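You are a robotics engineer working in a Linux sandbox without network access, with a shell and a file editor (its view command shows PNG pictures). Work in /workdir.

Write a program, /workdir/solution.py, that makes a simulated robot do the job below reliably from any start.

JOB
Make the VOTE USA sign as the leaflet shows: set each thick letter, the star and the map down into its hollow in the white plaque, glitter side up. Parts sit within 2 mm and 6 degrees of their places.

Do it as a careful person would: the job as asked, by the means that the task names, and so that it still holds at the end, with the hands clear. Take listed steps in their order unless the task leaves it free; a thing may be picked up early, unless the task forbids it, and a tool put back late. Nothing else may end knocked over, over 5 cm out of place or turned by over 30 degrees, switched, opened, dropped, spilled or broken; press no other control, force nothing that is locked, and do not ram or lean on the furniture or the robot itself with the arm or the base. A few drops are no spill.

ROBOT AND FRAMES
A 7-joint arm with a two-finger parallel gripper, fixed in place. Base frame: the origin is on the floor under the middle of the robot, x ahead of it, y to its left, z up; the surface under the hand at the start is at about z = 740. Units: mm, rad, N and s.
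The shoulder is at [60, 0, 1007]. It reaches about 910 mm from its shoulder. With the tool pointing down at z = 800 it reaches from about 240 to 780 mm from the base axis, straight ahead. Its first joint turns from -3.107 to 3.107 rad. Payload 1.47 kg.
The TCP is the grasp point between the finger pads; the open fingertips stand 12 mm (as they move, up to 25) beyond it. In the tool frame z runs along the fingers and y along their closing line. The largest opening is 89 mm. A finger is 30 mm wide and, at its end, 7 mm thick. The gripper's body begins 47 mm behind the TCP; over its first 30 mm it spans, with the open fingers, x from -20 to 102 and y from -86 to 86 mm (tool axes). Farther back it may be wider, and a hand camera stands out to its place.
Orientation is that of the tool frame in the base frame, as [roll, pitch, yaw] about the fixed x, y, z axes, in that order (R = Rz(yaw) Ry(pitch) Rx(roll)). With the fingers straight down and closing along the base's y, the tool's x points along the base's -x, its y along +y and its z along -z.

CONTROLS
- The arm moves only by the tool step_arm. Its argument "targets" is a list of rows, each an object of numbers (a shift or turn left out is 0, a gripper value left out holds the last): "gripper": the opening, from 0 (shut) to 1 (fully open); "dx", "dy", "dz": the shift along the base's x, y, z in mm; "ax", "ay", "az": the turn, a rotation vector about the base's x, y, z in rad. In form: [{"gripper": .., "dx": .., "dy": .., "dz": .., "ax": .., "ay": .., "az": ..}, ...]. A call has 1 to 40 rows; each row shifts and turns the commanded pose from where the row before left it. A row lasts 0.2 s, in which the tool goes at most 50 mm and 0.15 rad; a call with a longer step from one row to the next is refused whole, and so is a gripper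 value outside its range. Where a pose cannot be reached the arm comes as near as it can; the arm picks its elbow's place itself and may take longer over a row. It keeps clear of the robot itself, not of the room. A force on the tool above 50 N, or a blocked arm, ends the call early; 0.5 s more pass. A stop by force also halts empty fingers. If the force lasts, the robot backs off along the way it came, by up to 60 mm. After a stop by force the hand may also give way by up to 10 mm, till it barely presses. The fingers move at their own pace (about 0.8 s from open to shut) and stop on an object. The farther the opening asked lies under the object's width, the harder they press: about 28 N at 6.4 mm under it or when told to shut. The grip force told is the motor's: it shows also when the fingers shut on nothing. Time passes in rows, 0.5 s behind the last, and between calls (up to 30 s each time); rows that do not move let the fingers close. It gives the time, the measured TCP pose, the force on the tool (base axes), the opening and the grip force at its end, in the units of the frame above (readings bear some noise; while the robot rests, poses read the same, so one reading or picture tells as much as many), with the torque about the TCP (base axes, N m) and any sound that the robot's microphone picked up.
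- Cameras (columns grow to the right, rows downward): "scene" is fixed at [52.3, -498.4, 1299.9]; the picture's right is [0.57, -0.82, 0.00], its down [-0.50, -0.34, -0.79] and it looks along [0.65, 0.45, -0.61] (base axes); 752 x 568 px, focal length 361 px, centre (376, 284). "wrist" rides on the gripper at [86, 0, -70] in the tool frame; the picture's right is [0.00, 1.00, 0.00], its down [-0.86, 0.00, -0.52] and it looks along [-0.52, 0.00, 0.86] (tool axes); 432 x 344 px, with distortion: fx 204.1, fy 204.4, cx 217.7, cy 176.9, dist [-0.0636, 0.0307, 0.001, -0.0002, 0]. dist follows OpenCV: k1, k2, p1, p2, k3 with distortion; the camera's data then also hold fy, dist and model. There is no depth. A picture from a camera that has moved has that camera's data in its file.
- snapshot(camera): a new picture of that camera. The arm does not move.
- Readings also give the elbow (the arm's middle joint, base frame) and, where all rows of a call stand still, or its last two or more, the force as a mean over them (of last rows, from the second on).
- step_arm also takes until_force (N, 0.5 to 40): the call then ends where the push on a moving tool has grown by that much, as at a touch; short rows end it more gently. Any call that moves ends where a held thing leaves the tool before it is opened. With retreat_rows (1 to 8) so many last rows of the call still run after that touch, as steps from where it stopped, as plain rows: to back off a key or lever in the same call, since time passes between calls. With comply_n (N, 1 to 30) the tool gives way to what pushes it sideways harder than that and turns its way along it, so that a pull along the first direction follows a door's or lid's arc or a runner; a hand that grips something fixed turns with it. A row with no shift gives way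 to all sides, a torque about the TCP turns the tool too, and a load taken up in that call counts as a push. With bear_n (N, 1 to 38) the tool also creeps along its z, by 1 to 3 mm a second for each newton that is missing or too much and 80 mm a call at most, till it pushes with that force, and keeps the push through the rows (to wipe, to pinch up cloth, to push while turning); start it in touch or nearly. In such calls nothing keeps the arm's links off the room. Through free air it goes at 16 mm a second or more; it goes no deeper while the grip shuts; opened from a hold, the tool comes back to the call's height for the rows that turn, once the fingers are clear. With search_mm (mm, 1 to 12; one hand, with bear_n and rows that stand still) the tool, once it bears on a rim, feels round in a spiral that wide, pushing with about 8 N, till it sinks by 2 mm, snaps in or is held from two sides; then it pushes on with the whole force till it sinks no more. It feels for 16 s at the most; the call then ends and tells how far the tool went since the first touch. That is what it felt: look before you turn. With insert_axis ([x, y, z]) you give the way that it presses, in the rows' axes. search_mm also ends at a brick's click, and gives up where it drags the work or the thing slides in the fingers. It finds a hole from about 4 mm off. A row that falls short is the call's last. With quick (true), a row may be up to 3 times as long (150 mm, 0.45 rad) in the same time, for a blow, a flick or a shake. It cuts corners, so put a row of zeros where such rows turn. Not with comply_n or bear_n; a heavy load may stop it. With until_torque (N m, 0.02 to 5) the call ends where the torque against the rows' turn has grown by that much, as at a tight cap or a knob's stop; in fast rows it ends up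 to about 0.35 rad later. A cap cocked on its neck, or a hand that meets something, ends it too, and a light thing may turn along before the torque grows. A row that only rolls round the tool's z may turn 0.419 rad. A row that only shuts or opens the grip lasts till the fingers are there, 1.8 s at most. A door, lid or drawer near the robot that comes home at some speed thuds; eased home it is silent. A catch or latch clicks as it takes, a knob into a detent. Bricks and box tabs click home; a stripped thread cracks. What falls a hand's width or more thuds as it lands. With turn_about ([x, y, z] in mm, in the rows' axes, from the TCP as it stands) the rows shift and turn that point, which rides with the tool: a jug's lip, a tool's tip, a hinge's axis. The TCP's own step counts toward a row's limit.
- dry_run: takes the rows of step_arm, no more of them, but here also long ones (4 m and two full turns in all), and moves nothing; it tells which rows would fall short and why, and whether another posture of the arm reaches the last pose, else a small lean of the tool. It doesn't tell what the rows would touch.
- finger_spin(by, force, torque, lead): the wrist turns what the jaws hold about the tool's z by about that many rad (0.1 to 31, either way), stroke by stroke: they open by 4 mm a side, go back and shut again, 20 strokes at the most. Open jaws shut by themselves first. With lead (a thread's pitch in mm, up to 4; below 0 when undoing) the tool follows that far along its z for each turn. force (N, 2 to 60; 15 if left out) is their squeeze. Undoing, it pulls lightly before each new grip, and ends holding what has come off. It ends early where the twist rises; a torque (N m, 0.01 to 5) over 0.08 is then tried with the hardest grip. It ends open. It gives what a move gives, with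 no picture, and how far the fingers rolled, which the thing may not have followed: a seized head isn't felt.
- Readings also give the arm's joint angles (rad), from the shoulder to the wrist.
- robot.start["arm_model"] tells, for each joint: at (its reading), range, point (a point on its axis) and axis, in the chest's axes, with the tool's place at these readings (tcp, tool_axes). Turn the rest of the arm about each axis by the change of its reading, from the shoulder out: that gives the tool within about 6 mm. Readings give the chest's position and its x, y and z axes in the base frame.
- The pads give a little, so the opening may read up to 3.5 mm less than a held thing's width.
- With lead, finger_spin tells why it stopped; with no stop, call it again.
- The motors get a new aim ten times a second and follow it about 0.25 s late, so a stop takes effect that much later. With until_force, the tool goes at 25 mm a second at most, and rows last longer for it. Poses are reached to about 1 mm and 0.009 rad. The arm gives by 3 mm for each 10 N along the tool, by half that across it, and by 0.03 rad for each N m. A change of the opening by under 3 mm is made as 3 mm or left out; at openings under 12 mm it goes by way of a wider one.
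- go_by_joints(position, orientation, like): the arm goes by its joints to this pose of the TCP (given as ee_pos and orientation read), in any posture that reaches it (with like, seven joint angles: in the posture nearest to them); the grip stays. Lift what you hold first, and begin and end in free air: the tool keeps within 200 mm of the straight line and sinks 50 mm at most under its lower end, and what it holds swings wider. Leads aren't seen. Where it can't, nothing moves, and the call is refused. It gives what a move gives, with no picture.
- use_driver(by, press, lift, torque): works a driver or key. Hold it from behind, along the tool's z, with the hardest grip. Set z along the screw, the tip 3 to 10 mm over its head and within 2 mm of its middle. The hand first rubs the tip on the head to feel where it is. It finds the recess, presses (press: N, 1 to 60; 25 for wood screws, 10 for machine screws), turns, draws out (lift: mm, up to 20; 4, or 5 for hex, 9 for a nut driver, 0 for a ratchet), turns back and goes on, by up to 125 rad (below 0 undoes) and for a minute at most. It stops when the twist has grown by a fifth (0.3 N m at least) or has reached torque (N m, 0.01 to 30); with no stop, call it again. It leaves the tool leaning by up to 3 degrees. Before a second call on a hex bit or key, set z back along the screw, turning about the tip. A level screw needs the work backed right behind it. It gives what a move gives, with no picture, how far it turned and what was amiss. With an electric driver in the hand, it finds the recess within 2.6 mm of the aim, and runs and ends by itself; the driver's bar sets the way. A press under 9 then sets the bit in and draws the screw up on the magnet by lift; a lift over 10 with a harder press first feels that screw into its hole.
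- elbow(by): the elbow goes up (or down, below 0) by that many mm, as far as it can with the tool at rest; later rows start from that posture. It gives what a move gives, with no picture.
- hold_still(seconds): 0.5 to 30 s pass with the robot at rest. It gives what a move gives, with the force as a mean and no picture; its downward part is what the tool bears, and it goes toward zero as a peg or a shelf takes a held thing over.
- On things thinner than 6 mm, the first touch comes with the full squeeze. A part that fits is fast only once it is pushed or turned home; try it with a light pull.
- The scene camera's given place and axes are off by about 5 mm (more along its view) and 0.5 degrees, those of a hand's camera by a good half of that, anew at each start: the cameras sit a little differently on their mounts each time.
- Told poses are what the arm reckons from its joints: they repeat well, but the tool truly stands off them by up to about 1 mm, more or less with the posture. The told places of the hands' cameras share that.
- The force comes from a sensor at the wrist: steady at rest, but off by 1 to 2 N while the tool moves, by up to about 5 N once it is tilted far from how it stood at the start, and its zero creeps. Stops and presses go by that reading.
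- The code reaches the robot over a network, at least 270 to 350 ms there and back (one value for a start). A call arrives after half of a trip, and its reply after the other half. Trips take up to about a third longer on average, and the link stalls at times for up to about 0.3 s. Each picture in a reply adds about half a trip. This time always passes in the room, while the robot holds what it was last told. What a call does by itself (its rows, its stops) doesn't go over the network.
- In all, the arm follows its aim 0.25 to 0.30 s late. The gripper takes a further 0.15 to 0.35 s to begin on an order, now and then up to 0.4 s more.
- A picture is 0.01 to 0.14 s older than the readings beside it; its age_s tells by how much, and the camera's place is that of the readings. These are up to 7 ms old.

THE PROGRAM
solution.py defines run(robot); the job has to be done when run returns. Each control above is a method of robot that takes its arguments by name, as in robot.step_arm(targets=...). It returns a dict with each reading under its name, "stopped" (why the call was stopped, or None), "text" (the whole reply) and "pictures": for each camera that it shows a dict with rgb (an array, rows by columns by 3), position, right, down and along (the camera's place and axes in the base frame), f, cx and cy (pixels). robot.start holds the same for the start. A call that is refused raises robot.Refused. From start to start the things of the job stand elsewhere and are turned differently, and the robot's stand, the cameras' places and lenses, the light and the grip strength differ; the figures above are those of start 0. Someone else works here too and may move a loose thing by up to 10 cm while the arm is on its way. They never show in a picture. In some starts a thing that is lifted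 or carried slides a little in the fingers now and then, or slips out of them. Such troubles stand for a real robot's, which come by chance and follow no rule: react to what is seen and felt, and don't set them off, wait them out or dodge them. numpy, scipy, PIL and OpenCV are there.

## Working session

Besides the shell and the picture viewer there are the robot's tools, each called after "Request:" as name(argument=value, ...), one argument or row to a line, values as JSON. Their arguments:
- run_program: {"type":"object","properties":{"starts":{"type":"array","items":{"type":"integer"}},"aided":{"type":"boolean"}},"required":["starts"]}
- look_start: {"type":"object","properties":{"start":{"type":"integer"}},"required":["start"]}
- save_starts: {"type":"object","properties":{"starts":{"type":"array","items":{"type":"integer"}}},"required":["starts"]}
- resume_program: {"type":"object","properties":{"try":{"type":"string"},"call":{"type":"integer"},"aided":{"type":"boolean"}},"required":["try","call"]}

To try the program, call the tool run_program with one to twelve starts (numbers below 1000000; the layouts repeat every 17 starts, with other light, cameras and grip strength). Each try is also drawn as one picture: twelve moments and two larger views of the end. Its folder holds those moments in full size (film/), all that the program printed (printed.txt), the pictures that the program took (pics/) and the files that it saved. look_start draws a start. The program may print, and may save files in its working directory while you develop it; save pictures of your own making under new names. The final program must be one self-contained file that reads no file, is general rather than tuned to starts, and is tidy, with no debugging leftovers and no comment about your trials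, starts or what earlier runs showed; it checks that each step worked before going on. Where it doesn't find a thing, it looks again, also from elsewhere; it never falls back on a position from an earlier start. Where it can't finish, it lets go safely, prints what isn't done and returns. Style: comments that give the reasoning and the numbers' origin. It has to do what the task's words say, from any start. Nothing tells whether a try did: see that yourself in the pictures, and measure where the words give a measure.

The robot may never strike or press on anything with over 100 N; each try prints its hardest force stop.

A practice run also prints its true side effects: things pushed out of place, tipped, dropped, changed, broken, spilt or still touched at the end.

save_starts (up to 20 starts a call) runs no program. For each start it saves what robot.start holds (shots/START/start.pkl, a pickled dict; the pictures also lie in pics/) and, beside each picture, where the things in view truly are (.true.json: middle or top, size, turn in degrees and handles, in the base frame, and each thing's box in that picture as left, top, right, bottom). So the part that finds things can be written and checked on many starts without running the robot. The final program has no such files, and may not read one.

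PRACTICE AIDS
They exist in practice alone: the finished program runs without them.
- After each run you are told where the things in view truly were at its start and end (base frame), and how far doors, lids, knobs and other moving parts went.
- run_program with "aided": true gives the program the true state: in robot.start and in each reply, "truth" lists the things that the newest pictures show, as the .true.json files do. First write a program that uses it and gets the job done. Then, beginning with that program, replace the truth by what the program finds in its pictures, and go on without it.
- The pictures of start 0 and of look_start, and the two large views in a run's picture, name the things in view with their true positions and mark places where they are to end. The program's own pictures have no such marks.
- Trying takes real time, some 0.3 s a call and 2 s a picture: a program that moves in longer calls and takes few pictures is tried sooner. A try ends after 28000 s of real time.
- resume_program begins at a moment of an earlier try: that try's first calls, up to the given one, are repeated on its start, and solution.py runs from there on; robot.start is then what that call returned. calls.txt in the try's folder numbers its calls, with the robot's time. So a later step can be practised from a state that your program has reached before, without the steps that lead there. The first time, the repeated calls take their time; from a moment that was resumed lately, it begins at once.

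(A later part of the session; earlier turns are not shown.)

Request:
run_program(
  starts=[500,501,502,503,504,505,506,507,508,509,510,511],
)

```text
start 500: the program ran to its end; ended at 692 s after 399 calls; force stops 0; side effects: none; picture: runs/050_start500/film.png
truly, at the start (base frame, mm): sign plaque middle [387.0, 344.0, 749.0], turned -45.0 degrees; thick v letter middle [630.0, -45.0, 748.0], turned 49.0 degrees; thick o letter middle [500.0, 5.0, 748.0], turned -70.0 degrees; thick t letter middle [615.0, 141.0, 748.0], turned 34.0 degrees; thick e letter middle [563.0, -71.0, 748.0], turned -70.0 degrees; thick u letter middle [804.0, 148.0, 748.0], turned 6.0 degrees; thick s letter middle [376.0, 132.0, 748.0], turned -25.0 degrees; thick a letter middle [525.0, 203.0, 748.0], turned -36.0 degrees; thick red star middle [656.0, 16.0, 748.0], turned 136.0 degrees; thick glitter map inlay middle [569.0, 60.0, 748.0], turned -53.0 degrees; sign leaflet middle [602.0, 382.0, 873.0], turned -45.0 degrees
truly, at the end (base frame, mm): sign plaque middle [387.0, 344.0, 749.0], turned -45.0 degrees; thick v letter middle [341.0, 435.0, 760.0], turned -45.0 degrees; thick o letter middle [377.0, 399.0, 760.0], turned 35.0 degrees; thick t letter middle [411.0, 364.0, 760.0], turned -45.0 degrees; thick e letter middle [441.0, 335.0, 760.0], turned -44.0 degrees; thick u letter middle [296.0, 389.0, 760.0], turned -46.0 degrees; thick s letter middle [327.0, 358.0, 760.0], turned -46.0 degrees; thick a letter middle [362.0, 324.0, 760.0], turned -46.0 degrees; thick red star middle [477.0, 299.0, 760.0], turned -45.0 degrees; thick glitter map inlay middle [418.0, 268.0, 760.0], turned -45.0 degrees; sign leaflet middle [602.0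, 382.0, 873.0], turned -45.0 degrees; thumb nut middle [105.0, 446.0, 746.0], turned -45.0 degrees; clamp frame middle [152.0, 562.0, 757.0], turned -43.0 degrees; frame rest middle [152.0, 562.0, 746.0], turned -45.0 degrees; thumb nut middle [50.0, 473.0, 746.0], turned -45.0 degrees; thumb nut middle [23.0, 528.0, 746.0], turned -45.0 degrees
All nine parts sit in their hollows.

start 501: the program ran to its end; ended at 795 s after 448 calls; force stops 0; side effects: none; picture: runs/050_start501/film.png
truly, at the start (base frame, mm): sign plaque middle [302.0, 364.0, 749.0], turned 141.0 degrees; thick v letter middle [649.0, 25.0, 748.0], turned 74.0 degrees; thick o letter middle [515.0, 171.0, 748.0], turned -22.0 degrees; thick t letter middle [722.0, 91.0, 748.0], turned 131.0 degrees; thick e letter middle [580.0, -37.0, 748.0], turned -41.0 degrees; thick u letter middle [653.0, 157.0, 748.0], turned 20.0 degrees; thick s letter middle [481.0, 29.0, 748.0], turned -109.0 degrees; thick a letter middle [272.0, 184.0, 748.0], turned -163.0 degrees; thick red star middle [402.0, 189.0, 748.0], turned 82.0 degrees; thick glitter map inlay middle [568.0, 72.0, 748.0], turned -138.0 degrees; sign leaflet middle [551.0, 411.0, 873.0], turned -45.0 degrees
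truly, at the end (base frame, mm): sign plaque middle [302.0, 364.0, 749.0], turned 141.0 degrees; thick v letter middle [358.0, 277.0, 760.0], turned 140.0 degrees; thick o letter middle [318.0, 309.0, 760.0], turned -151.0 degrees; thick t letter middle [280.0, 341.0, 760.0], turned 141.0 degrees; thick e letter middle [248.0, 367.0, 760.0], turned 141.0 degrees; thick u letter middle [397.0, 328.0, 760.0], turned 140.0 degrees; thick s letter middle [363.0, 356.0, 760.0], turned 140.0 degrees; thick a letter middle [324.0, 386.0, 760.0], turned 140.0 degrees; thick red star middle [211.0, 402.0, 760.0], turned -75.0 degrees; thick glitter map inlay middle [263.0, 437.0, 760.0], turned 141.0 degrees; sign leaflet middle [551.0, 411.0, 873.0], turned -45.0 degrees; thumb nut middle [105.0, 446.0, 746.0], turned -45.0 degrees; clamp frame middle [152.0, 562.0, 757.0], turned -43.0 degrees; frame rest middle [152.0, 562.0, 746.0], turned -45.0 degrees; thumb nut middle [50.0, 473.0, 746.0], turned -45.0 degrees; thumb nut middle [23.0, 528.0, 746.0], turned -45.0 degrees
All nine parts sit in their hollows.

start 502: the program ran to its end; ended at 744 s after 434 calls; force stops 0; side effects: none; picture: runs/050_start502/film.png
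truly, at the start (base frame, mm): sign plaque middle [462.0, 365.0, 749.0], turned -31.0 degrees; thick v letter middle [787.0, 33.0, 748.0], turned 108.0 degrees; thick o letter middle [643.0, 13.0, 748.0], turned -6.0 degrees; thick t letter middle [866.0, 123.0, 748.0], turned 27.0 degrees; thick e letter middle [575.0, 64.0, 748.0], turned -122.0 degrees; thick u letter middle [660.0, 217.0, 748.0], turned 142.0 degrees; thick s letter middle [470.0, 163.0, 748.0], turned 120.0 degrees; thick a letter middle [633.0, 149.0, 748.0], turned -101.0 degrees; thick red star middle [716.0, 91.0, 748.0], turned -129.0 degrees; thick glitter map inlay middle [757.0, 163.0, 748.0], turned -49.0 degrees; thumb nut middle [211.0, 482.0, 746.0], turned -45.0 degrees; sign leaflet middle [731.0, 395.0, 873.0], turned -44.0 degrees; clamp frame middle [258.0, 598.0, 757.0], turned -43.0 degrees; frame rest middle [258.0, 598.0, 746.0], turned -45.0 degrees
truly, at the end (base frame, mm): sign plaque middle [462.0, 365.0, 749.0], turned -31.0 degrees; thick v letter middle [395.0, 443.0, 760.0], turned -32.0 degrees; thick o letter middle [439.0, 416.0, 760.0], turned 25.0 degrees; thick t letter middle [481.0, 392.0, 760.0], turned -31.0 degrees; thick e letter middle [517.0, 370.0, 760.0], turned -31.0 degrees; thick u letter middle [364.0, 387.0, 760.0], turned -31.0 degrees; thick s letter middle [401.0, 365.0, 760.0], turned 148.0 degrees; thick a letter middle [443.0, 340.0, 760.0], turned -31.0 degrees; thick red star middle [561.0, 344.0, 760.0], turned -31.0 degrees; thick glitter map inlay middle [511.0, 298.0, 760.0], turned -31.0 degrees; sign leaflet middle [731.0, 395.0, 873.0], turned -44.0 degrees; thumb nut middle [211.0, 482.0, 746.0], turned -45.0 degrees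; clamp frame middle [258.0, 598.0, 757.0], turned -43.0 degrees; frame rest middle [258.0, 598.0, 746.0], turned -45.0 degrees
All nine parts sit in their hollows.

start 503: the program ran to its end; ended at 724 s after 412 calls; force stops 0; side effects: none; picture: runs/050_start503/film.png
truly, at the start (base frame, mm): sign plaque middle [368.0, 403.0, 749.0], turned -45.0 degrees; thick v letter middle [627.0, 88.0, 748.0], turned 129.0 degrees; thick o letter middle [370.0, 199.0, 748.0], turned -16.0 degrees; thick t letter middle [512.0, 228.0, 748.0], turned 122.0 degrees; thick e letter middle [539.0, 2.0, 748.0], turned -13.0 degrees; thick u letter middle [603.0, 202.0, 748.0], turned -151.0 degrees; thick s letter middle [482.0, 164.0, 748.0], turned 17.0 degrees; thick a letter middle [764.0, 311.0, 748.0], turned -38.0 degrees; thick red star middle [684.0, 169.0, 748.0], turned 30.0 degrees; thick glitter map inlay middle [560.0, 119.0, 748.0], turned -120.0 degrees
truly, at the end (base frame, mm): sign plaque middle [368.0, 403.0, 749.0], turned -45.0 degrees; thick v letter middle [321.0, 495.0, 760.0], turned -45.0 degrees; thick o letter middle [357.0, 459.0, 760.0], turned 59.0 degrees; thick t letter middle [392.0, 424.0, 760.0], turned -45.0 degrees; thick e letter middle [422.0, 394.0, 760.0], turned -45.0 degrees; thick u letter middle [277.0, 449.0, 760.0], turned -45.0 degrees; thick s letter middle [307.0, 418.0, 760.0], turned 135.0 degrees; thick a letter middle [342.0, 383.0, 760.0], turned -46.0 degrees; thick red star middle [458.0, 356.0, 760.0], turned -118.0 degrees; thick glitter map inlay middle [399.0, 327.0, 760.0], turned -45.0 degrees; sign leaflet middle [566.0, 488.0, 873.0], turned -45.0 degrees; thumb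 nut middle [70.0, 552.0, 746.0], turned -45.0 degrees; clamp frame middle [117.0, 668.0, 757.0], turned -43.0 degrees; frame rest middle [117.0, 668.0, 746.0], turned -45.0 degrees; thumb nut middle [15.0, 579.0, 746.0], turned -45.0 degrees
All nine parts sit in their hollows.

start 504: the program ran to its end; ended at 777 s after 452 calls; force stops 0; side effects: none; picture: runs/050_start504/film.png
truly, at the start (base frame, mm): sign plaque middle [479.0, 234.0, 749.0], turned -42.0 degrees; thick v letter middle [594.0, 72.0, 748.0], turned 90.0 degrees; thick o letter middle [513.0, -38.0, 748.0], turned -18.0 degrees; thick t letter middle [345.0, 160.0, 748.0], turned -91.0 degrees; thick e letter middle [715.0, -42.0, 748.0], turned -116.0 degrees; thick u letter middle [463.0, 31.0, 748.0], turned -30.0 degrees; thick s letter middle [659.0, 113.0, 748.0], turned -174.0 degrees; thick a letter middle [418.0, 98.0, 748.0], turned 38.0 degrees; thick red star middle [783.0, 101.0, 748.0], turned 9.0 degrees; thick glitter map inlay middle [598.0, -82.0, 748.0], turned 116.0 degrees; thumb nut middle [141.0, 411.0, 746.0], turned -45.0 degrees; thumb nut middle [86.0, 438.0, 746.0], turned -45.0 degrees; clamp frame middle [187.0, 527.0, 757.0], turned -43.0 degrees; frame rest middle [187.0, 527.0, 746.0], turned -45.0 degrees; thumb nut middle [59.0, 493.0, 746.0], turned -45.0 degrees; sign leaflet middle [603.0, 382.0, 873.0], turned -44.0 degrees
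truly, at the end (base frame, mm): sign plaque middle [479.0, 234.0, 749.0], turned -42.0 degrees; thick v letter middle [427.0, 323.0, 760.0], turned -42.0 degrees; thick o letter middle [465.0, 290.0, 760.0], turned 151.0 degrees; thick t letter middle [502.0, 257.0, 760.0], turned -41.0 degrees; thick e letter middle [533.0, 229.0, 760.0], turned -42.0 degrees; thick u letter middle [385.0, 274.0, 760.0], turned -43.0 degrees; thick s letter middle [417.0, 246.0, 760.0], turned -41.0 degrees; thick a letter middle [454.0, 213.0, 760.0], turned -42.0 degrees; thick red star middle [571.0, 195.0, 760.0], turned -42.0 degrees; thick glitter map inlay middle [514.0, 160.0, 760.0], turned -42.0 degrees; sign leaflet middle [603.0, 382.0, 873.0], turned -44.0 degrees; thumb nut middle [141.0, 411.0, 746.0], turned -45.0 degrees; clamp frame middle [187.0, 527.0, 757.0], turned -43.0 degrees; frame rest middle [187.0, 527.0, 746.0], turned -45.0 degrees; thumb nut middle [86.0, 438.0, 746.0], turned -45.0 degrees
All nine parts sit in their hollows.

start 505: the program ran to its end; ended at 780 s after 464 calls; force stops 0; side effects: none; picture: runs/050_start505/film.png
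truly, at the start (base frame, mm): sign plaque middle [446.0, -69.0, 749.0], turned -90.0 degrees; thick v letter middle [339.0, -343.0, 748.0], turned 59.0 degrees; thick o letter middle [361.0, -261.0, 748.0], turned -165.0 degrees; thick t letter middle [484.0, -393.0, 748.0], turned -119.0 degrees; thick e letter middle [507.0, -290.0, 748.0], turned -60.0 degrees; thick u letter middle [409.0, -344.0, 748.0], turned -88.0 degrees; thick s letter middle [321.0, -434.0, 748.0], turned 74.0 degrees; thick a letter middle [400.0, -437.0, 748.0], turned 139.0 degrees; thick red star middle [502.0, -474.0, 748.0], turned 33.0 degrees; thick glitter map inlay middle [323.0, -12.0, 748.0], turned 57.0 degrees; sign leaflet middle [651.0, -145.0, 873.0], turned -90.0 degrees; thumb nut middle [340.0, 241.0, 746.0], turned -90.0 degrees; clamp frame middle [455.0, 290.0, 757.0], turned -88.0 degrees; frame rest middle [455.0, 290.0, 746.0], turned -90.0 degrees; thumb nut middle [320.0, 299.0, 746.0], turned -90.0 degrees; thumb nut middle [340.0, 357.0, 746.0], turned -90.0 degrees
truly, at the end (base frame, mm): sign plaque middle [446.0, -69.0, 749.0], turned -90.0 degrees; thick v letter middle [478.0, 29.0, 760.0], turned -91.0 degrees; thick o letter middle [478.0, -22.0, 760.0], turned 15.0 degrees; thick t letter middle [478.0, -71.0, 760.0], turned -90.0 degrees; thick e letter middle [478.0, -113.0, 760.0], turned -90.0 degrees; thick u letter middle [414.0, 27.0, 760.0], turned -90.0 degrees; thick s letter middle [414.0, -17.0, 760.0], turned 90.0 degrees; thick a letter middle [414.0, -65.0, 760.0], turned -90.0 degrees; thick red star middle [474.0, -163.0, 760.0], turned 54.0 degrees; thick glitter map inlay middle [414.0, -145.0, 760.0], turned -89.0 degrees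; sign leaflet middle [651.0, -145.0, 873.0], turned -90.0 degrees; thumb nut middle [340.0, 241.0, 746.0], turned -90.0 degrees
All nine parts sit in their hollows.

start 506: the program ran to its end; ended at 753 s after 439 calls; force stops 0; side effects: none; picture: runs/050_start506/film.png
truly, at the start (base frame, mm): sign plaque middle [457.0, 338.0, 749.0], turned -44.0 degrees; thick v letter middle [614.0, 59.0, 748.0], turned -89.0 degrees; thick o letter middle [487.0, 144.0, 748.0], turned 173.0 degrees; thick t letter middle [558.0, 198.0, 748.0], turned 50.0 degrees; thick e letter middle [697.0, 71.0, 748.0], turned -28.0 degrees; thick u letter middle [558.0, 108.0, 748.0], turned -41.0 degrees; thick s letter middle [337.0, 250.0, 748.0], turned -176.0 degrees; thick red star middle [780.0, 123.0, 748.0], turned -17.0 degrees; thick glitter map inlay middle [648.0, 172.0, 748.0], turned 4.0 degrees
truly, at the end (base frame, mm): sign plaque middle [389.0, 341.0, 749.0], turned -51.0 degrees; thick v letter middle [352.0, 437.0, 760.0], turned -51.0 degrees; thick o letter middle [384.0, 398.0, 760.0], turned 122.0 degrees; thick t letter middle [415.0, 359.0, 760.0], turned -51.0 degrees; thick e letter middle [442.0, 326.0, 760.0], turned -51.0 degrees; thick u letter middle [304.0, 395.0, 760.0], turned -51.0 degrees; thick s letter middle [331.0, 362.0, 760.0], turned -51.0 degrees; thick red star middle [472.0, 284.0, 760.0], turned 166.0 degrees; thick glitter map inlay middle [412.0, 262.0, 760.0], turned -51.0 degrees; thumb nut middle [141.0, 482.0, 746.0], turned -45.0 degrees; sign leaflet middle [631.0, 429.0, 873.0], turned -45.0 degrees; clamp frame middle [188.0, 597.0, 757.0], turned -43.0 degrees; thumb nut middle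 [86.0, 508.0, 746.0], turned -45.0 degrees; frame rest middle [188.0, 597.0, 746.0], turned -45.0 degrees; thumb nut middle [59.0, 564.0, 746.0], turned -45.0 degrees
Not in the plaque: A

start 507: the program ran to its end; ended at 720 s after 427 calls; force stops 0; side effects: none; picture: runs/050_start507/film.png
truly, at the start (base frame, mm): sign plaque middle [421.0, -9.0, 749.0], turned -93.0 degrees; thick v letter middle [337.0, -350.0, 748.0], turned -55.0 degrees; thick o letter middle [361.0, -227.0, 748.0], turned -86.0 degrees; thick t letter middle [446.0, -281.0, 748.0], turned 133.0 degrees; thick e letter middle [577.0, -365.0, 748.0], turned 154.0 degrees; thick u letter middle [453.0, -185.0, 748.0], turned 122.0 degrees; thick s letter middle [322.0, -426.0, 748.0], turned -28.0 degrees; thick a letter middle [294.0, -192.0, 748.0], turned -107.0 degrees; thick red star middle [489.0, -383.0, 748.0], turned -45.0 degrees; thick glitter map inlay middle [290.0, -88.0, 748.0], turned 11.0 degrees
truly, at the end (base frame, mm): sign plaque middle [421.0, -9.0, 749.0], turned -93.0 degrees; thick v letter middle [458.0, 87.0, 760.0], turned -94.0 degrees; thick o letter middle [456.0, 36.0, 760.0], turned -149.0 degrees; thick t letter middle [453.0, -13.0, 760.0], turned -93.0 degrees; thick e letter middle [452.0, -55.0, 760.0], turned -93.0 degrees; thick u letter middle [394.0, 89.0, 760.0], turned -93.0 degrees; thick s letter middle [392.0, 46.0, 760.0], turned -94.0 degrees; thick a letter middle [390.0, -3.0, 760.0], turned -94.0 degrees; thick red star middle [445.0, -107.0, 760.0], turned 122.0 degrees; thick glitter map inlay middle [385.0, -83.0, 760.0], turned -93.0 degrees; sign leaflet middle [644.0, -103.0, 873.0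], turned -92.0 degrees; thumb nut middle [340.0, 291.0, 746.0], turned -90.0 degrees; clamp frame middle [455.0, 340.0, 757.0], turned -88.0 degrees; frame rest middle [455.0, 340.0, 746.0], turned -90.0 degrees; thumb nut middle [320.0, 349.0, 746.0], turned -90.0 degrees; thumb nut middle [340.0, 407.0, 746.0], turned -90.0 degrees
All nine parts sit in their hollows.

start 508: the program ran to its end; ended at 721 s after 404 calls; force stops 0; side effects: none; picture: runs/050_start508/film.png
truly, at the start (base frame, mm): sign plaque middle [497.0, 342.0, 749.0], turned -43.0 degrees; thick v letter middle [804.0, 70.0, 748.0], turned 99.0 degrees; thick o letter middle [650.0, 40.0, 748.0], turned -9.0 degrees; thick t letter middle [696.0, 211.0, 748.0], turned -59.0 degrees; thick e letter middle [469.0, 159.0, 748.0], turned 29.0 degrees; thick u letter middle [709.0, 0.0, 748.0], turned -130.0 degrees; thick s letter middle [606.0, 171.0, 748.0], turned -35.0 degrees; thick a letter middle [552.0, 102.0, 748.0], turned -145.0 degrees; thick red star middle [727.0, 106.0, 748.0], turned -85.0 degrees; thick glitter map inlay middle [866.0, 129.0, 748.0], turned 44.0 degrees; sign leaflet middle [725.0, 404.0, 873.0], turned -44.0 degrees
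truly, at the end (base frame, mm): sign plaque middle [497.0, 342.0, 749.0], turned -43.0 degrees; thick v letter middle [448.0, 433.0, 760.0], turned -42.0 degrees; thick o letter middle [484.0, 398.0, 760.0], turned 159.0 degrees; thick t letter middle [521.0, 365.0, 760.0], turned -42.0 degrees; thick e letter middle [552.0, 336.0, 760.0], turned -42.0 degrees; thick u letter middle [406.0, 384.0, 760.0], turned -43.0 degrees; thick s letter middle [437.0, 355.0, 760.0], turned -43.0 degrees; thick a letter middle [473.0, 321.0, 760.0], turned -43.0 degrees; thick red star middle [587.0, 298.0, 760.0], turned 174.0 degrees; thick glitter map inlay middle [532.0, 268.0, 760.0], turned -43.0 degrees; sign leaflet middle [725.0, 404.0, 873.0], turned -44.0 degrees; thumb nut middle [212.0, 481.0, 746.0], turned -45.0 degrees; clamp frame middle [258.0, 597.0, 757.0], turned -43.0 degrees; frame rest middle [258.0, 597.0, 746.0], turned -45.0 degrees; thumb nut middle [156.0, 508.0, 746.0], turned -45.0 degrees; thumb nut middle [130.0, 564.0, 746.0], turned -45.0 degrees
All nine parts sit in their hollows.

start 509: the program ran to its end; ended at 794 s after 469 calls; force stops 0; side effects: none; picture: runs/050_start509/film.png
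truly, at the start (base frame, mm): sign plaque middle [349.0, 386.0, 749.0], turned -64.0 degrees; thick v letter middle [546.0, 72.0, 748.0], turned 118.0 degrees; thick o letter middle [687.0, 182.0, 748.0], turned 112.0 degrees; thick t letter middle [425.0, 167.0, 748.0], turned -95.0 degrees; thick u letter middle [466.0, 114.0, 748.0], turned 178.0 degrees; thick s letter middle [575.0, 217.0, 748.0], turned 26.0 degrees; thick a letter middle [634.0, 137.0, 748.0], turned 144.0 degrees; thick red star middle [517.0, 7.0, 748.0], turned 124.0 degrees; thick glitter map inlay middle [481.0, 238.0, 748.0], turned 56.0 degrees
truly, at the end (base frame, mm): sign plaque middle [349.0, 386.0, 749.0], turned -64.0 degrees; thick v letter middle [335.0, 489.0, 760.0], turned -65.0 degrees; thick o letter middle [357.0, 443.0, 760.0], turned -103.0 degrees; thick t letter middle [379.0, 399.0, 760.0], turned -64.0 degrees; thick e letter middle [398.0, 361.0, 760.0], turned -64.0 degrees; thick u letter middle [278.0, 458.0, 760.0], turned -63.0 degrees; thick s letter middle [297.0, 420.0, 760.0], turned 115.0 degrees; thick a letter middle [319.0, 376.0, 760.0], turned -64.0 degrees; thick red star middle [420.0, 315.0, 760.0], turned -65.0 degrees; thick glitter map inlay middle [354.0, 304.0, 760.0], turned -64.0 degrees; sign leaflet middle [570.0, 479.0, 873.0], turned -45.0 degrees; thumb nut middle [70.0, 552.0, 746.0], turned -45.0 degrees; clamp frame middle [117.0, 668.0, 757.0], turned -43.0 degrees; frame rest middle [117.0, 668.0, 746.0], turned -45.0 degrees; thumb nut middle [-12.0, 634.0, 746.0], turned -45.0 degrees
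All nine parts sit in their hollows.

start 510: the program ran to its end; ended at 775 s after 450 calls; force stops 0; side effects: none; picture: runs/050_start510/film.png
truly, at the start (base frame, mm): sign plaque middle [398.0, 309.0, 749.0], turned -52.0 degrees; thick v letter middle [659.0, -3.0, 748.0], turned -31.0 degrees; thick o letter middle [530.0, 152.0, 748.0], turned 130.0 degrees; thick t letter middle [591.0, 190.0, 748.0], turned 27.0 degrees; thick e letter middle [551.0, -65.0, 748.0], turned -162.0 degrees; thick u letter middle [783.0, 148.0, 748.0], turned -157.0 degrees; thick s letter middle [668.0, 120.0, 748.0], turned -48.0 degrees; thick a letter middle [376.0, 149.0, 748.0], turned 105.0 degrees; thick red star middle [443.0, 60.0, 748.0], turned 103.0 degrees; thick glitter map inlay middle [566.0, 54.0, 748.0], turned -50.0 degrees; sign leaflet middle [602.0, 382.0, 873.0], turned -45.0 degrees; clamp frame middle [152.0, 562.0, 757.0], turned -43.0 degrees
truly, at the end (base frame, mm): sign plaque middle [398.0, 309.0, 749.0], turned -52.0 degrees; thick v letter middle [364.0, 406.0, 760.0], turned -52.0 degrees; thick o letter middle [395.0, 367.0, 760.0], turned -133.0 degrees; thick t letter middle [424.0, 328.0, 760.0], turned -52.0 degrees; thick e letter middle [451.0, 294.0, 760.0], turned -52.0 degrees; thick u letter middle [314.0, 366.0, 760.0], turned -52.0 degrees; thick s letter middle [340.0, 332.0, 760.0], turned -52.0 degrees; thick a letter middle [371.0, 293.0, 760.0], turned -53.0 degrees; thick red star middle [482.0, 251.0, 760.0], turned -124.0 degrees; thick glitter map inlay middle [420.0, 230.0, 760.0], turned -52.0 degrees; sign leaflet middle [602.0, 382.0, 873.0], turned -45.0 degrees; thumb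 nut middle [105.0, 446.0, 746.0], turned -45.0 degrees; clamp frame middle [152.0, 562.0, 757.0], turned -43.0 degrees; frame rest middle [152.0, 562.0, 746.0], turned -45.0 degrees; thumb nut middle [50.0, 473.0, 746.0], turned -45.0 degrees; thumb nut middle [23.0, 528.0, 746.0], turned -45.0 degrees
All nine parts sit in their hollows.

start 511: the program ran to its end; ended at 895 s after 521 calls; force stops 0; side effects: none; picture: runs/050_start511/film.png
truly, at the start (base frame, mm): sign plaque middle [480.0, 309.0, 749.0], turned -47.0 degrees; thick v letter middle [547.0, 81.0, 748.0], turned 54.0 degrees; thick o letter middle [657.0, -28.0, 748.0], turned -129.0 degrees; thick t letter middle [872.0, 191.0, 748.0], turned 52.0 degrees; thick e letter middle [411.0, 125.0, 748.0], turned 26.0 degrees; thick u letter middle [646.0, -104.0, 748.0], turned 44.0 degrees; thick s letter middle [731.0, 15.0, 748.0], turned -61.0 degrees; thick a letter middle [482.0, 138.0, 748.0], turned 146.0 degrees; thick red star middle [796.0, 140.0, 748.0], turned 85.0 degrees; thick glitter map inlay middle [650.0, 150.0, 748.0], turned -25.0 degrees; sign leaflet middle [672.0, 382.0, 873.0], turned -45.0 degrees
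truly, at the end (base frame, mm): sign plaque middle [480.0, 309.0, 749.0], turned -47.0 degrees; thick v letter middle [437.0, 403.0, 760.0], turned -47.0 degrees; thick o letter middle [472.0, 366.0, 760.0], turned -55.0 degrees; thick t letter middle [505.0, 329.0, 760.0], turned -46.0 degrees; thick e letter middle [534.0, 299.0, 760.0], turned -47.0 degrees; thick u letter middle [391.0, 358.0, 760.0], turned -46.0 degrees; thick s letter middle [421.0, 326.0, 760.0], turned -47.0 degrees; thick a letter middle [455.0, 291.0, 760.0], turned -47.0 degrees; thick red star middle [569.0, 262.0, 760.0], turned -46.0 degrees; thick glitter map inlay middle [509.0, 233.0, 760.0], turned -47.0 degrees; sign leaflet middle [672.0, 382.0, 873.0], turned -45.0 degrees; thumb nut middle [176.0, 446.0, 746.0], turned -45.0 degrees; clamp frame middle [223.0, 562.0, 757.0], turned -43.0 degrees; frame rest middle [223.0, 562.0, 746.0], turned -45.0 degrees; thumb nut middle [121.0, 473.0, 746.0], turned -45.0 degrees; thumb nut middle [94.0, 528.0, 746.0], turned -45.0 degrees
All nine parts sit in their hollows.
```

```bash
cd /workdir; cat runs/050_start506/notes.txt | cut -c1-200 | head -120; ls runs/050_start506/ runs/050_start506/pics | head -40
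```

```text
    0 #0 spot_plaque/learn_place/work [ 455.6   -84.   1039.5    -3.14    0.  ]
   20 STOP UNTWIST [ 0.14 -0.19  0.52  2.    0.09  1.31  2.33] [ 0.67 -0.17  0.04  2.    0.01  1.31 -0.  ] [ 0.2 -0.2 -0.2  2.4 -0. ]
   27 #1 circle_plaque/learn_place/work [ 436.3   321.3  1043.6    -1.69   -0.  ]
   32 #2 circle_plaque/learn_place/work [ 436.1   321.2  1043.7    -0.69   -0.  ]
   36 #3 circle_plaque/learn_place/work [ 436.    321.2  1043.7     0.26   -0.  ]
   40 #4 circle_plaque/learn_place/work [ 435.8   321.5  1043.8     1.15    0.  ]
   44 #5 circle_plaque/learn_place/work [ 435.8   321.5  1043.9     2.11    0.  ]
   48 #6 circle_plaque/learn_place/work [ 435.9   321.5  1044.      3.11    0.  ]
   55 #7 measure_room/learn_place/work [ 398.4   282.5  1043.7     2.01    0.  ]
   57 #8 measure_room/learn_place/work [ 398.5   282.2  1043.8     2.71   -0.  ]
   61 #9 measure_room/learn_place/work [ 552.5   129.5  1044.1     2.01    0.  ]
   64 #10 measure_room/learn_place/work [ 551.3   130.1  1043.4     2.66   -0.  ]
   79    feel 0.13
   84 #11 refine_camera/learn_place/work [413.1  380.5  850.1    2.32   0.  ]
   86 #12 refine_camera/learn_place/work [499.3 295.9 850.2   2.1  -0. ]
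   92 #13 refine_camera/learn_place/work [456.  337.9 849.9   0.7  -0. ]
   98 #14 refine_camera/learn_place/work [499.8  296.3  850.2   -0.91   0.  ]
  100 #15 refine_camera/learn_place/work [413.3  380.1  850.1   -0.68   0.  ]
  109 #16 circle_plaque/learn_place/work [ 433.5   317.9  1042.7    -1.69   -0.  ]
  113 #17 circle_plaque/learn_place/work [ 433.3   318.2  1042.7    -0.69   -0.  ]
  117 #18 circle_plaque/learn_place/work [ 434.2   318.7  1042.5     0.26   -0.  ]
  122 #19 circle_plaque/learn_place/work [ 434.1   318.6  1042.4     1.16   -0.  ]
  126 #20 circle_plaque/learn_place/work [ 434.2   318.8  1042.2     2.11   -0.  ]
  130 #21 circle_plaque/learn_place/work [ 433.6   318.3  1042.8     3.11   -0.  ]
  137 #22 measure_room/learn_place/work [ 364.6  316.3 1042.7    2.    -0. ]
  139 #23 measure_room/learn_place/work [ 364.7  316.4 1042.9    2.7   -0. ]
  143 #24 measure_room/learn_place/work [ 551.5  127.9 1042.3    2.     0. ]
  146 #25 measure_room/learn_place/work [ 551.3   128.5  1042.4     2.66    0.  ]
  161    feel 0.1
  166 #26 refine_camera/learn_place/work [351.3  387.7  850.2    2.43   0.  ]
  168 #27 refine_camera/learn_place/work [426.9  293.6  850.3    2.18   0.  ]
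  173 #28 refine_camera/learn_place/work [389.4 341.1 850.2   0.8  -0. ]
  180 #29 refine_camera/learn_place/work [426.9  294.3  850.4   -0.82   0.  ]
  182 #30 refine_camera/learn_place/work [351.5  387.8  850.3   -0.57   0.  ]
  186 #31 look_down/search/work [563.4   33.   910.8   -0.52   0.25]
  186    recognise (0, 'V0.95 O0.40 T0.51 E0.98 U0.96 S0.55 A0.52 star0.29 map0.39')
  192 #32 look_down/search/work [663.9  131.9  911.2   -0.52   0.25]
  192    recognise (2, 'V0.95 O0.50 T0.69 E0.94 U0.46 S0.51 A0.59 star0.80 map0.90')
  197 #33 look_down/search/work [756.2  179.1  909.5    0.26   0.25]
  197    recognise (4, 'V0.56 O0.37 T0.61 E0.42 U0.42 S0.29 A0.91 star0.87 map0.33')
  202 #34 look_down/search/work [523.   201.7  909.7    0.26   0.25]
  202    recognise (4, 'V0.49 O0.88 T0.93 E0.33 U0.95 S0.53 A0.48 star0.34 map0.87')
  206 #35 look_down/search/work [423.6  103.2  909.6    0.26   0.25]
  206    recognise (1, 'V0.46 O0.96 T0.97 E0.30 U0.97 S0.43 A0.49 star0.37 map0.31')
  212 #36 look_down/search/work [296.8  231.2  910.     0.26   0.25]
  212    recognise (2, 'V0.37 O0.57 T0.36 E0.51 U0.56 S0.94 A0.40 star0.30 map0.29')
  217 #37 look_down/locate/attempt [549.4   41.1  809.8    0.26   0.25]
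  217    recognise (0, 'V0.94 O0.40 T0.48 E0.22 U0.45 S0.29 A0.46 map0.22')
  217    setting_grip V (array([613.54,  58.85, 771.62,  -1.56,   0.  ]), np.float64(39.9), np.float64(0.0))
  229 #38 pick/attempt/place [614.    59.1  810.4   -1.57   0.  ]
  229    fit pick V [ 0.26 -0.39  0.43] -1.95 0.93
  236 #39 pick/attempt/place [613.9   58.4  771.7   -1.56   0.  ]
  236    fit pick V [-0.13  0.11  0.08] -1.95 0.86
  240    pick V True
  246 #40 sight/insert/attempt [351.2  436.1  809.7   -0.89   0.01]
  246    hold [0.13 0.22 0.  ] 0.32
  250 #41 sight/insert/attempt [351.4  436.2  792.5   -0.9    0.01]
  250    hold [0.16 0.3  0.  ] 0.36
  258 TOUCH V -0.23 0.54 0.05 0.41 5 hold -0.38 0.14 31.67 0.0060 
  262    insert True
  272    feel 9.7
  272    is_seated V True
  276 #42 look_down/locate/attempt [437.6  189.8  810.2   -0.78   0.25]
  276    recognise (1, 'O0.78 T0.33 E0.32 U0.35 S0.50 A0.18 map0.24')
  276    setting_grip O (array([487.08, 144.01, 771.31,   0.  ,   0.  ]), np.float64(42.799236481662675), np.float64(0.0))
  283 #43 pick/attempt/place [486.  143.7 810.1   0.   -0. ]
  283    fit pick O [ 1.11  0.18 -0.17] -2.08 0.77
  290 #44 pick/attempt/place [486.7 143.2 771.6   0.   -0. ]
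  290    fit pick O [ 0.65  0.32 -0.12] -2.08 0.88
  294    pick O True
  299 #45 sight/insert/attempt [383.1  396.3  810.2   -0.89   0.  ]
  299    hold [0.54 0.31 0.  ] 0.0
  303 #46 sight/insert/attempt [383.4  396.4  793.    -0.89  -0.  ]
  303    hold [0.63 0.33 0.  ] -0.0
  311 TOUCH O 0.35 -0.19 0.08 0.23 4 hold 1.00 0.21 31.67 -0.0010 
  314    insert True
  324    feel 10.0
  324    is_seated O True
  328 #47 look_down/locate/attempt [509.4  243.7  809.8   -0.78   0.25]
  328    recognise (1, 'T0.93 E0.48 U0.61 S0.27 A0.44 map0.40')
  328    setting_grip T (array([557.78, 197.74, 771.61,   0.87,   0.  ]), np.float64(40.0), np.float64(0.0))
  337 #48 pick/attempt/place [557.3  196.9  810.2    0.87   0.  ]
  337    fit pick T [0.87 0.32 0.04] -1.87 0.88
  344 #49 pick/attempt/place [557.7  197.2  771.7    0.87   0.  ]
  344    fit pick T [ 0.21  0.01 -0.63] -1.87 0.88
  348    pick T True
  355 #50 sight/insert/attempt [415.2  357.8  810.6   -0.89   0.  ]
  355    hold [ 1.12  0.1  -0.  ] -0.7
  359 #51 sight/insert/attempt [414.9  358.7  793.2   -0.88   0.  ]
  359    hold [ 0.48  0.22 -0.  ] -0.08
  373 TOUCH T 0.31 0.72 0.04 0.51 9 hold 0.59 0.24 31.67 -0.0010 
  376    insert True
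  386    feel 10.0
  386    is_seated T True
  391 #52 look_down/locate/attempt [648.9  115.5  810.    -0.78   0.25]
  391    recognise (0, 'E0.96 U0.44 S0.43 A0.41 star0.25')
  391    setting_grip E (array([696.78,  70.35, 771.61,   2.66,   0.  ]), np.float64(40.0), np.float64(0.0))
  410 #53 pick/attempt/place [696.8   70.9  810.1    2.66  -0.  ]
  410    fit pick E [ -0.13   0.71 179.93] -2.31 0.92
  416 #54 pick/attempt/place [696.5   70.4  771.8    2.66  -0.  ]
  416    fit pick E [ -0.14   0.17 179.6 ] -2.31 0.85
  420    pick E True
  426 #55 sight/insert/attempt [441.9  326.7  810.4    2.25  -0.  ]
  426    hold [ 0.87 -0.02 -0.  ] -0.59
  430 #56 sight/insert/attempt [443.1  326.   792.8    2.26  -0.  ]
  430    hold [ 0.48 -0.18 -0.  ] -0.78
  435 TOUCH E 0.50 -0.25 -0.17 0.62 1 hold 0.45 -0.29 31.77 3.1282 
  438    insert True
  449    feel 9.8
  449    is_seated E True
  455 #57 look_down/locate/attempt [605.    61.5  810.2    2.36   0.24]
  455    recognise (0, 'U0.93 S0.41 A0.27')
  455    setting_grip U (array([557.86, 107.11, 771.6 ,  -0.71,   0.  ]), np.float64(40.1), np.float64(0.0))
  466 #58 pick/attempt/place [557.2  106.7  810.4   -0.71   0.  ]
  466    fit pick U [0.21 0.96 0.04] -1.72 0.95
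  473 #59 pick/attempt/place [558.   106.9  772.    -0.71   0.  ]
  473    fit pick U [-0.38  0.39 -0.35] -1.72 0.87
  477    pick U True
  482 #60 sight/insert/attempt [303.7  393.4  810.6   -0.89   0.  ]
  482    hold [0.29 0.26 0.  ] 0.21
runs/050_start506/:
calls.txt
film
film.png
log.pkl
notes.txt
pics
printed.txt
solution.py

runs/050_start506/pics:
000_scene.json
000_scene.png
000_wrist.json
000_wrist.png
001_wrist.json
001_wrist.png
017_wrist.json
017_wrist.png
020_wrist.json
020_wrist.png
024_wrist.json
024_wrist.png
028_wrist.json
028_wrist.png
031_wrist.json
031_wrist.png
035_wrist.json
035_wrist.png
039_wrist.json
039_wrist.png
041_wrist.json
041_wrist.png
044_wrist.json
044_wrist.png
047_wrist.json
047_wrist.png
060_wrist.json
060_wrist.png
062_wrist.json
```

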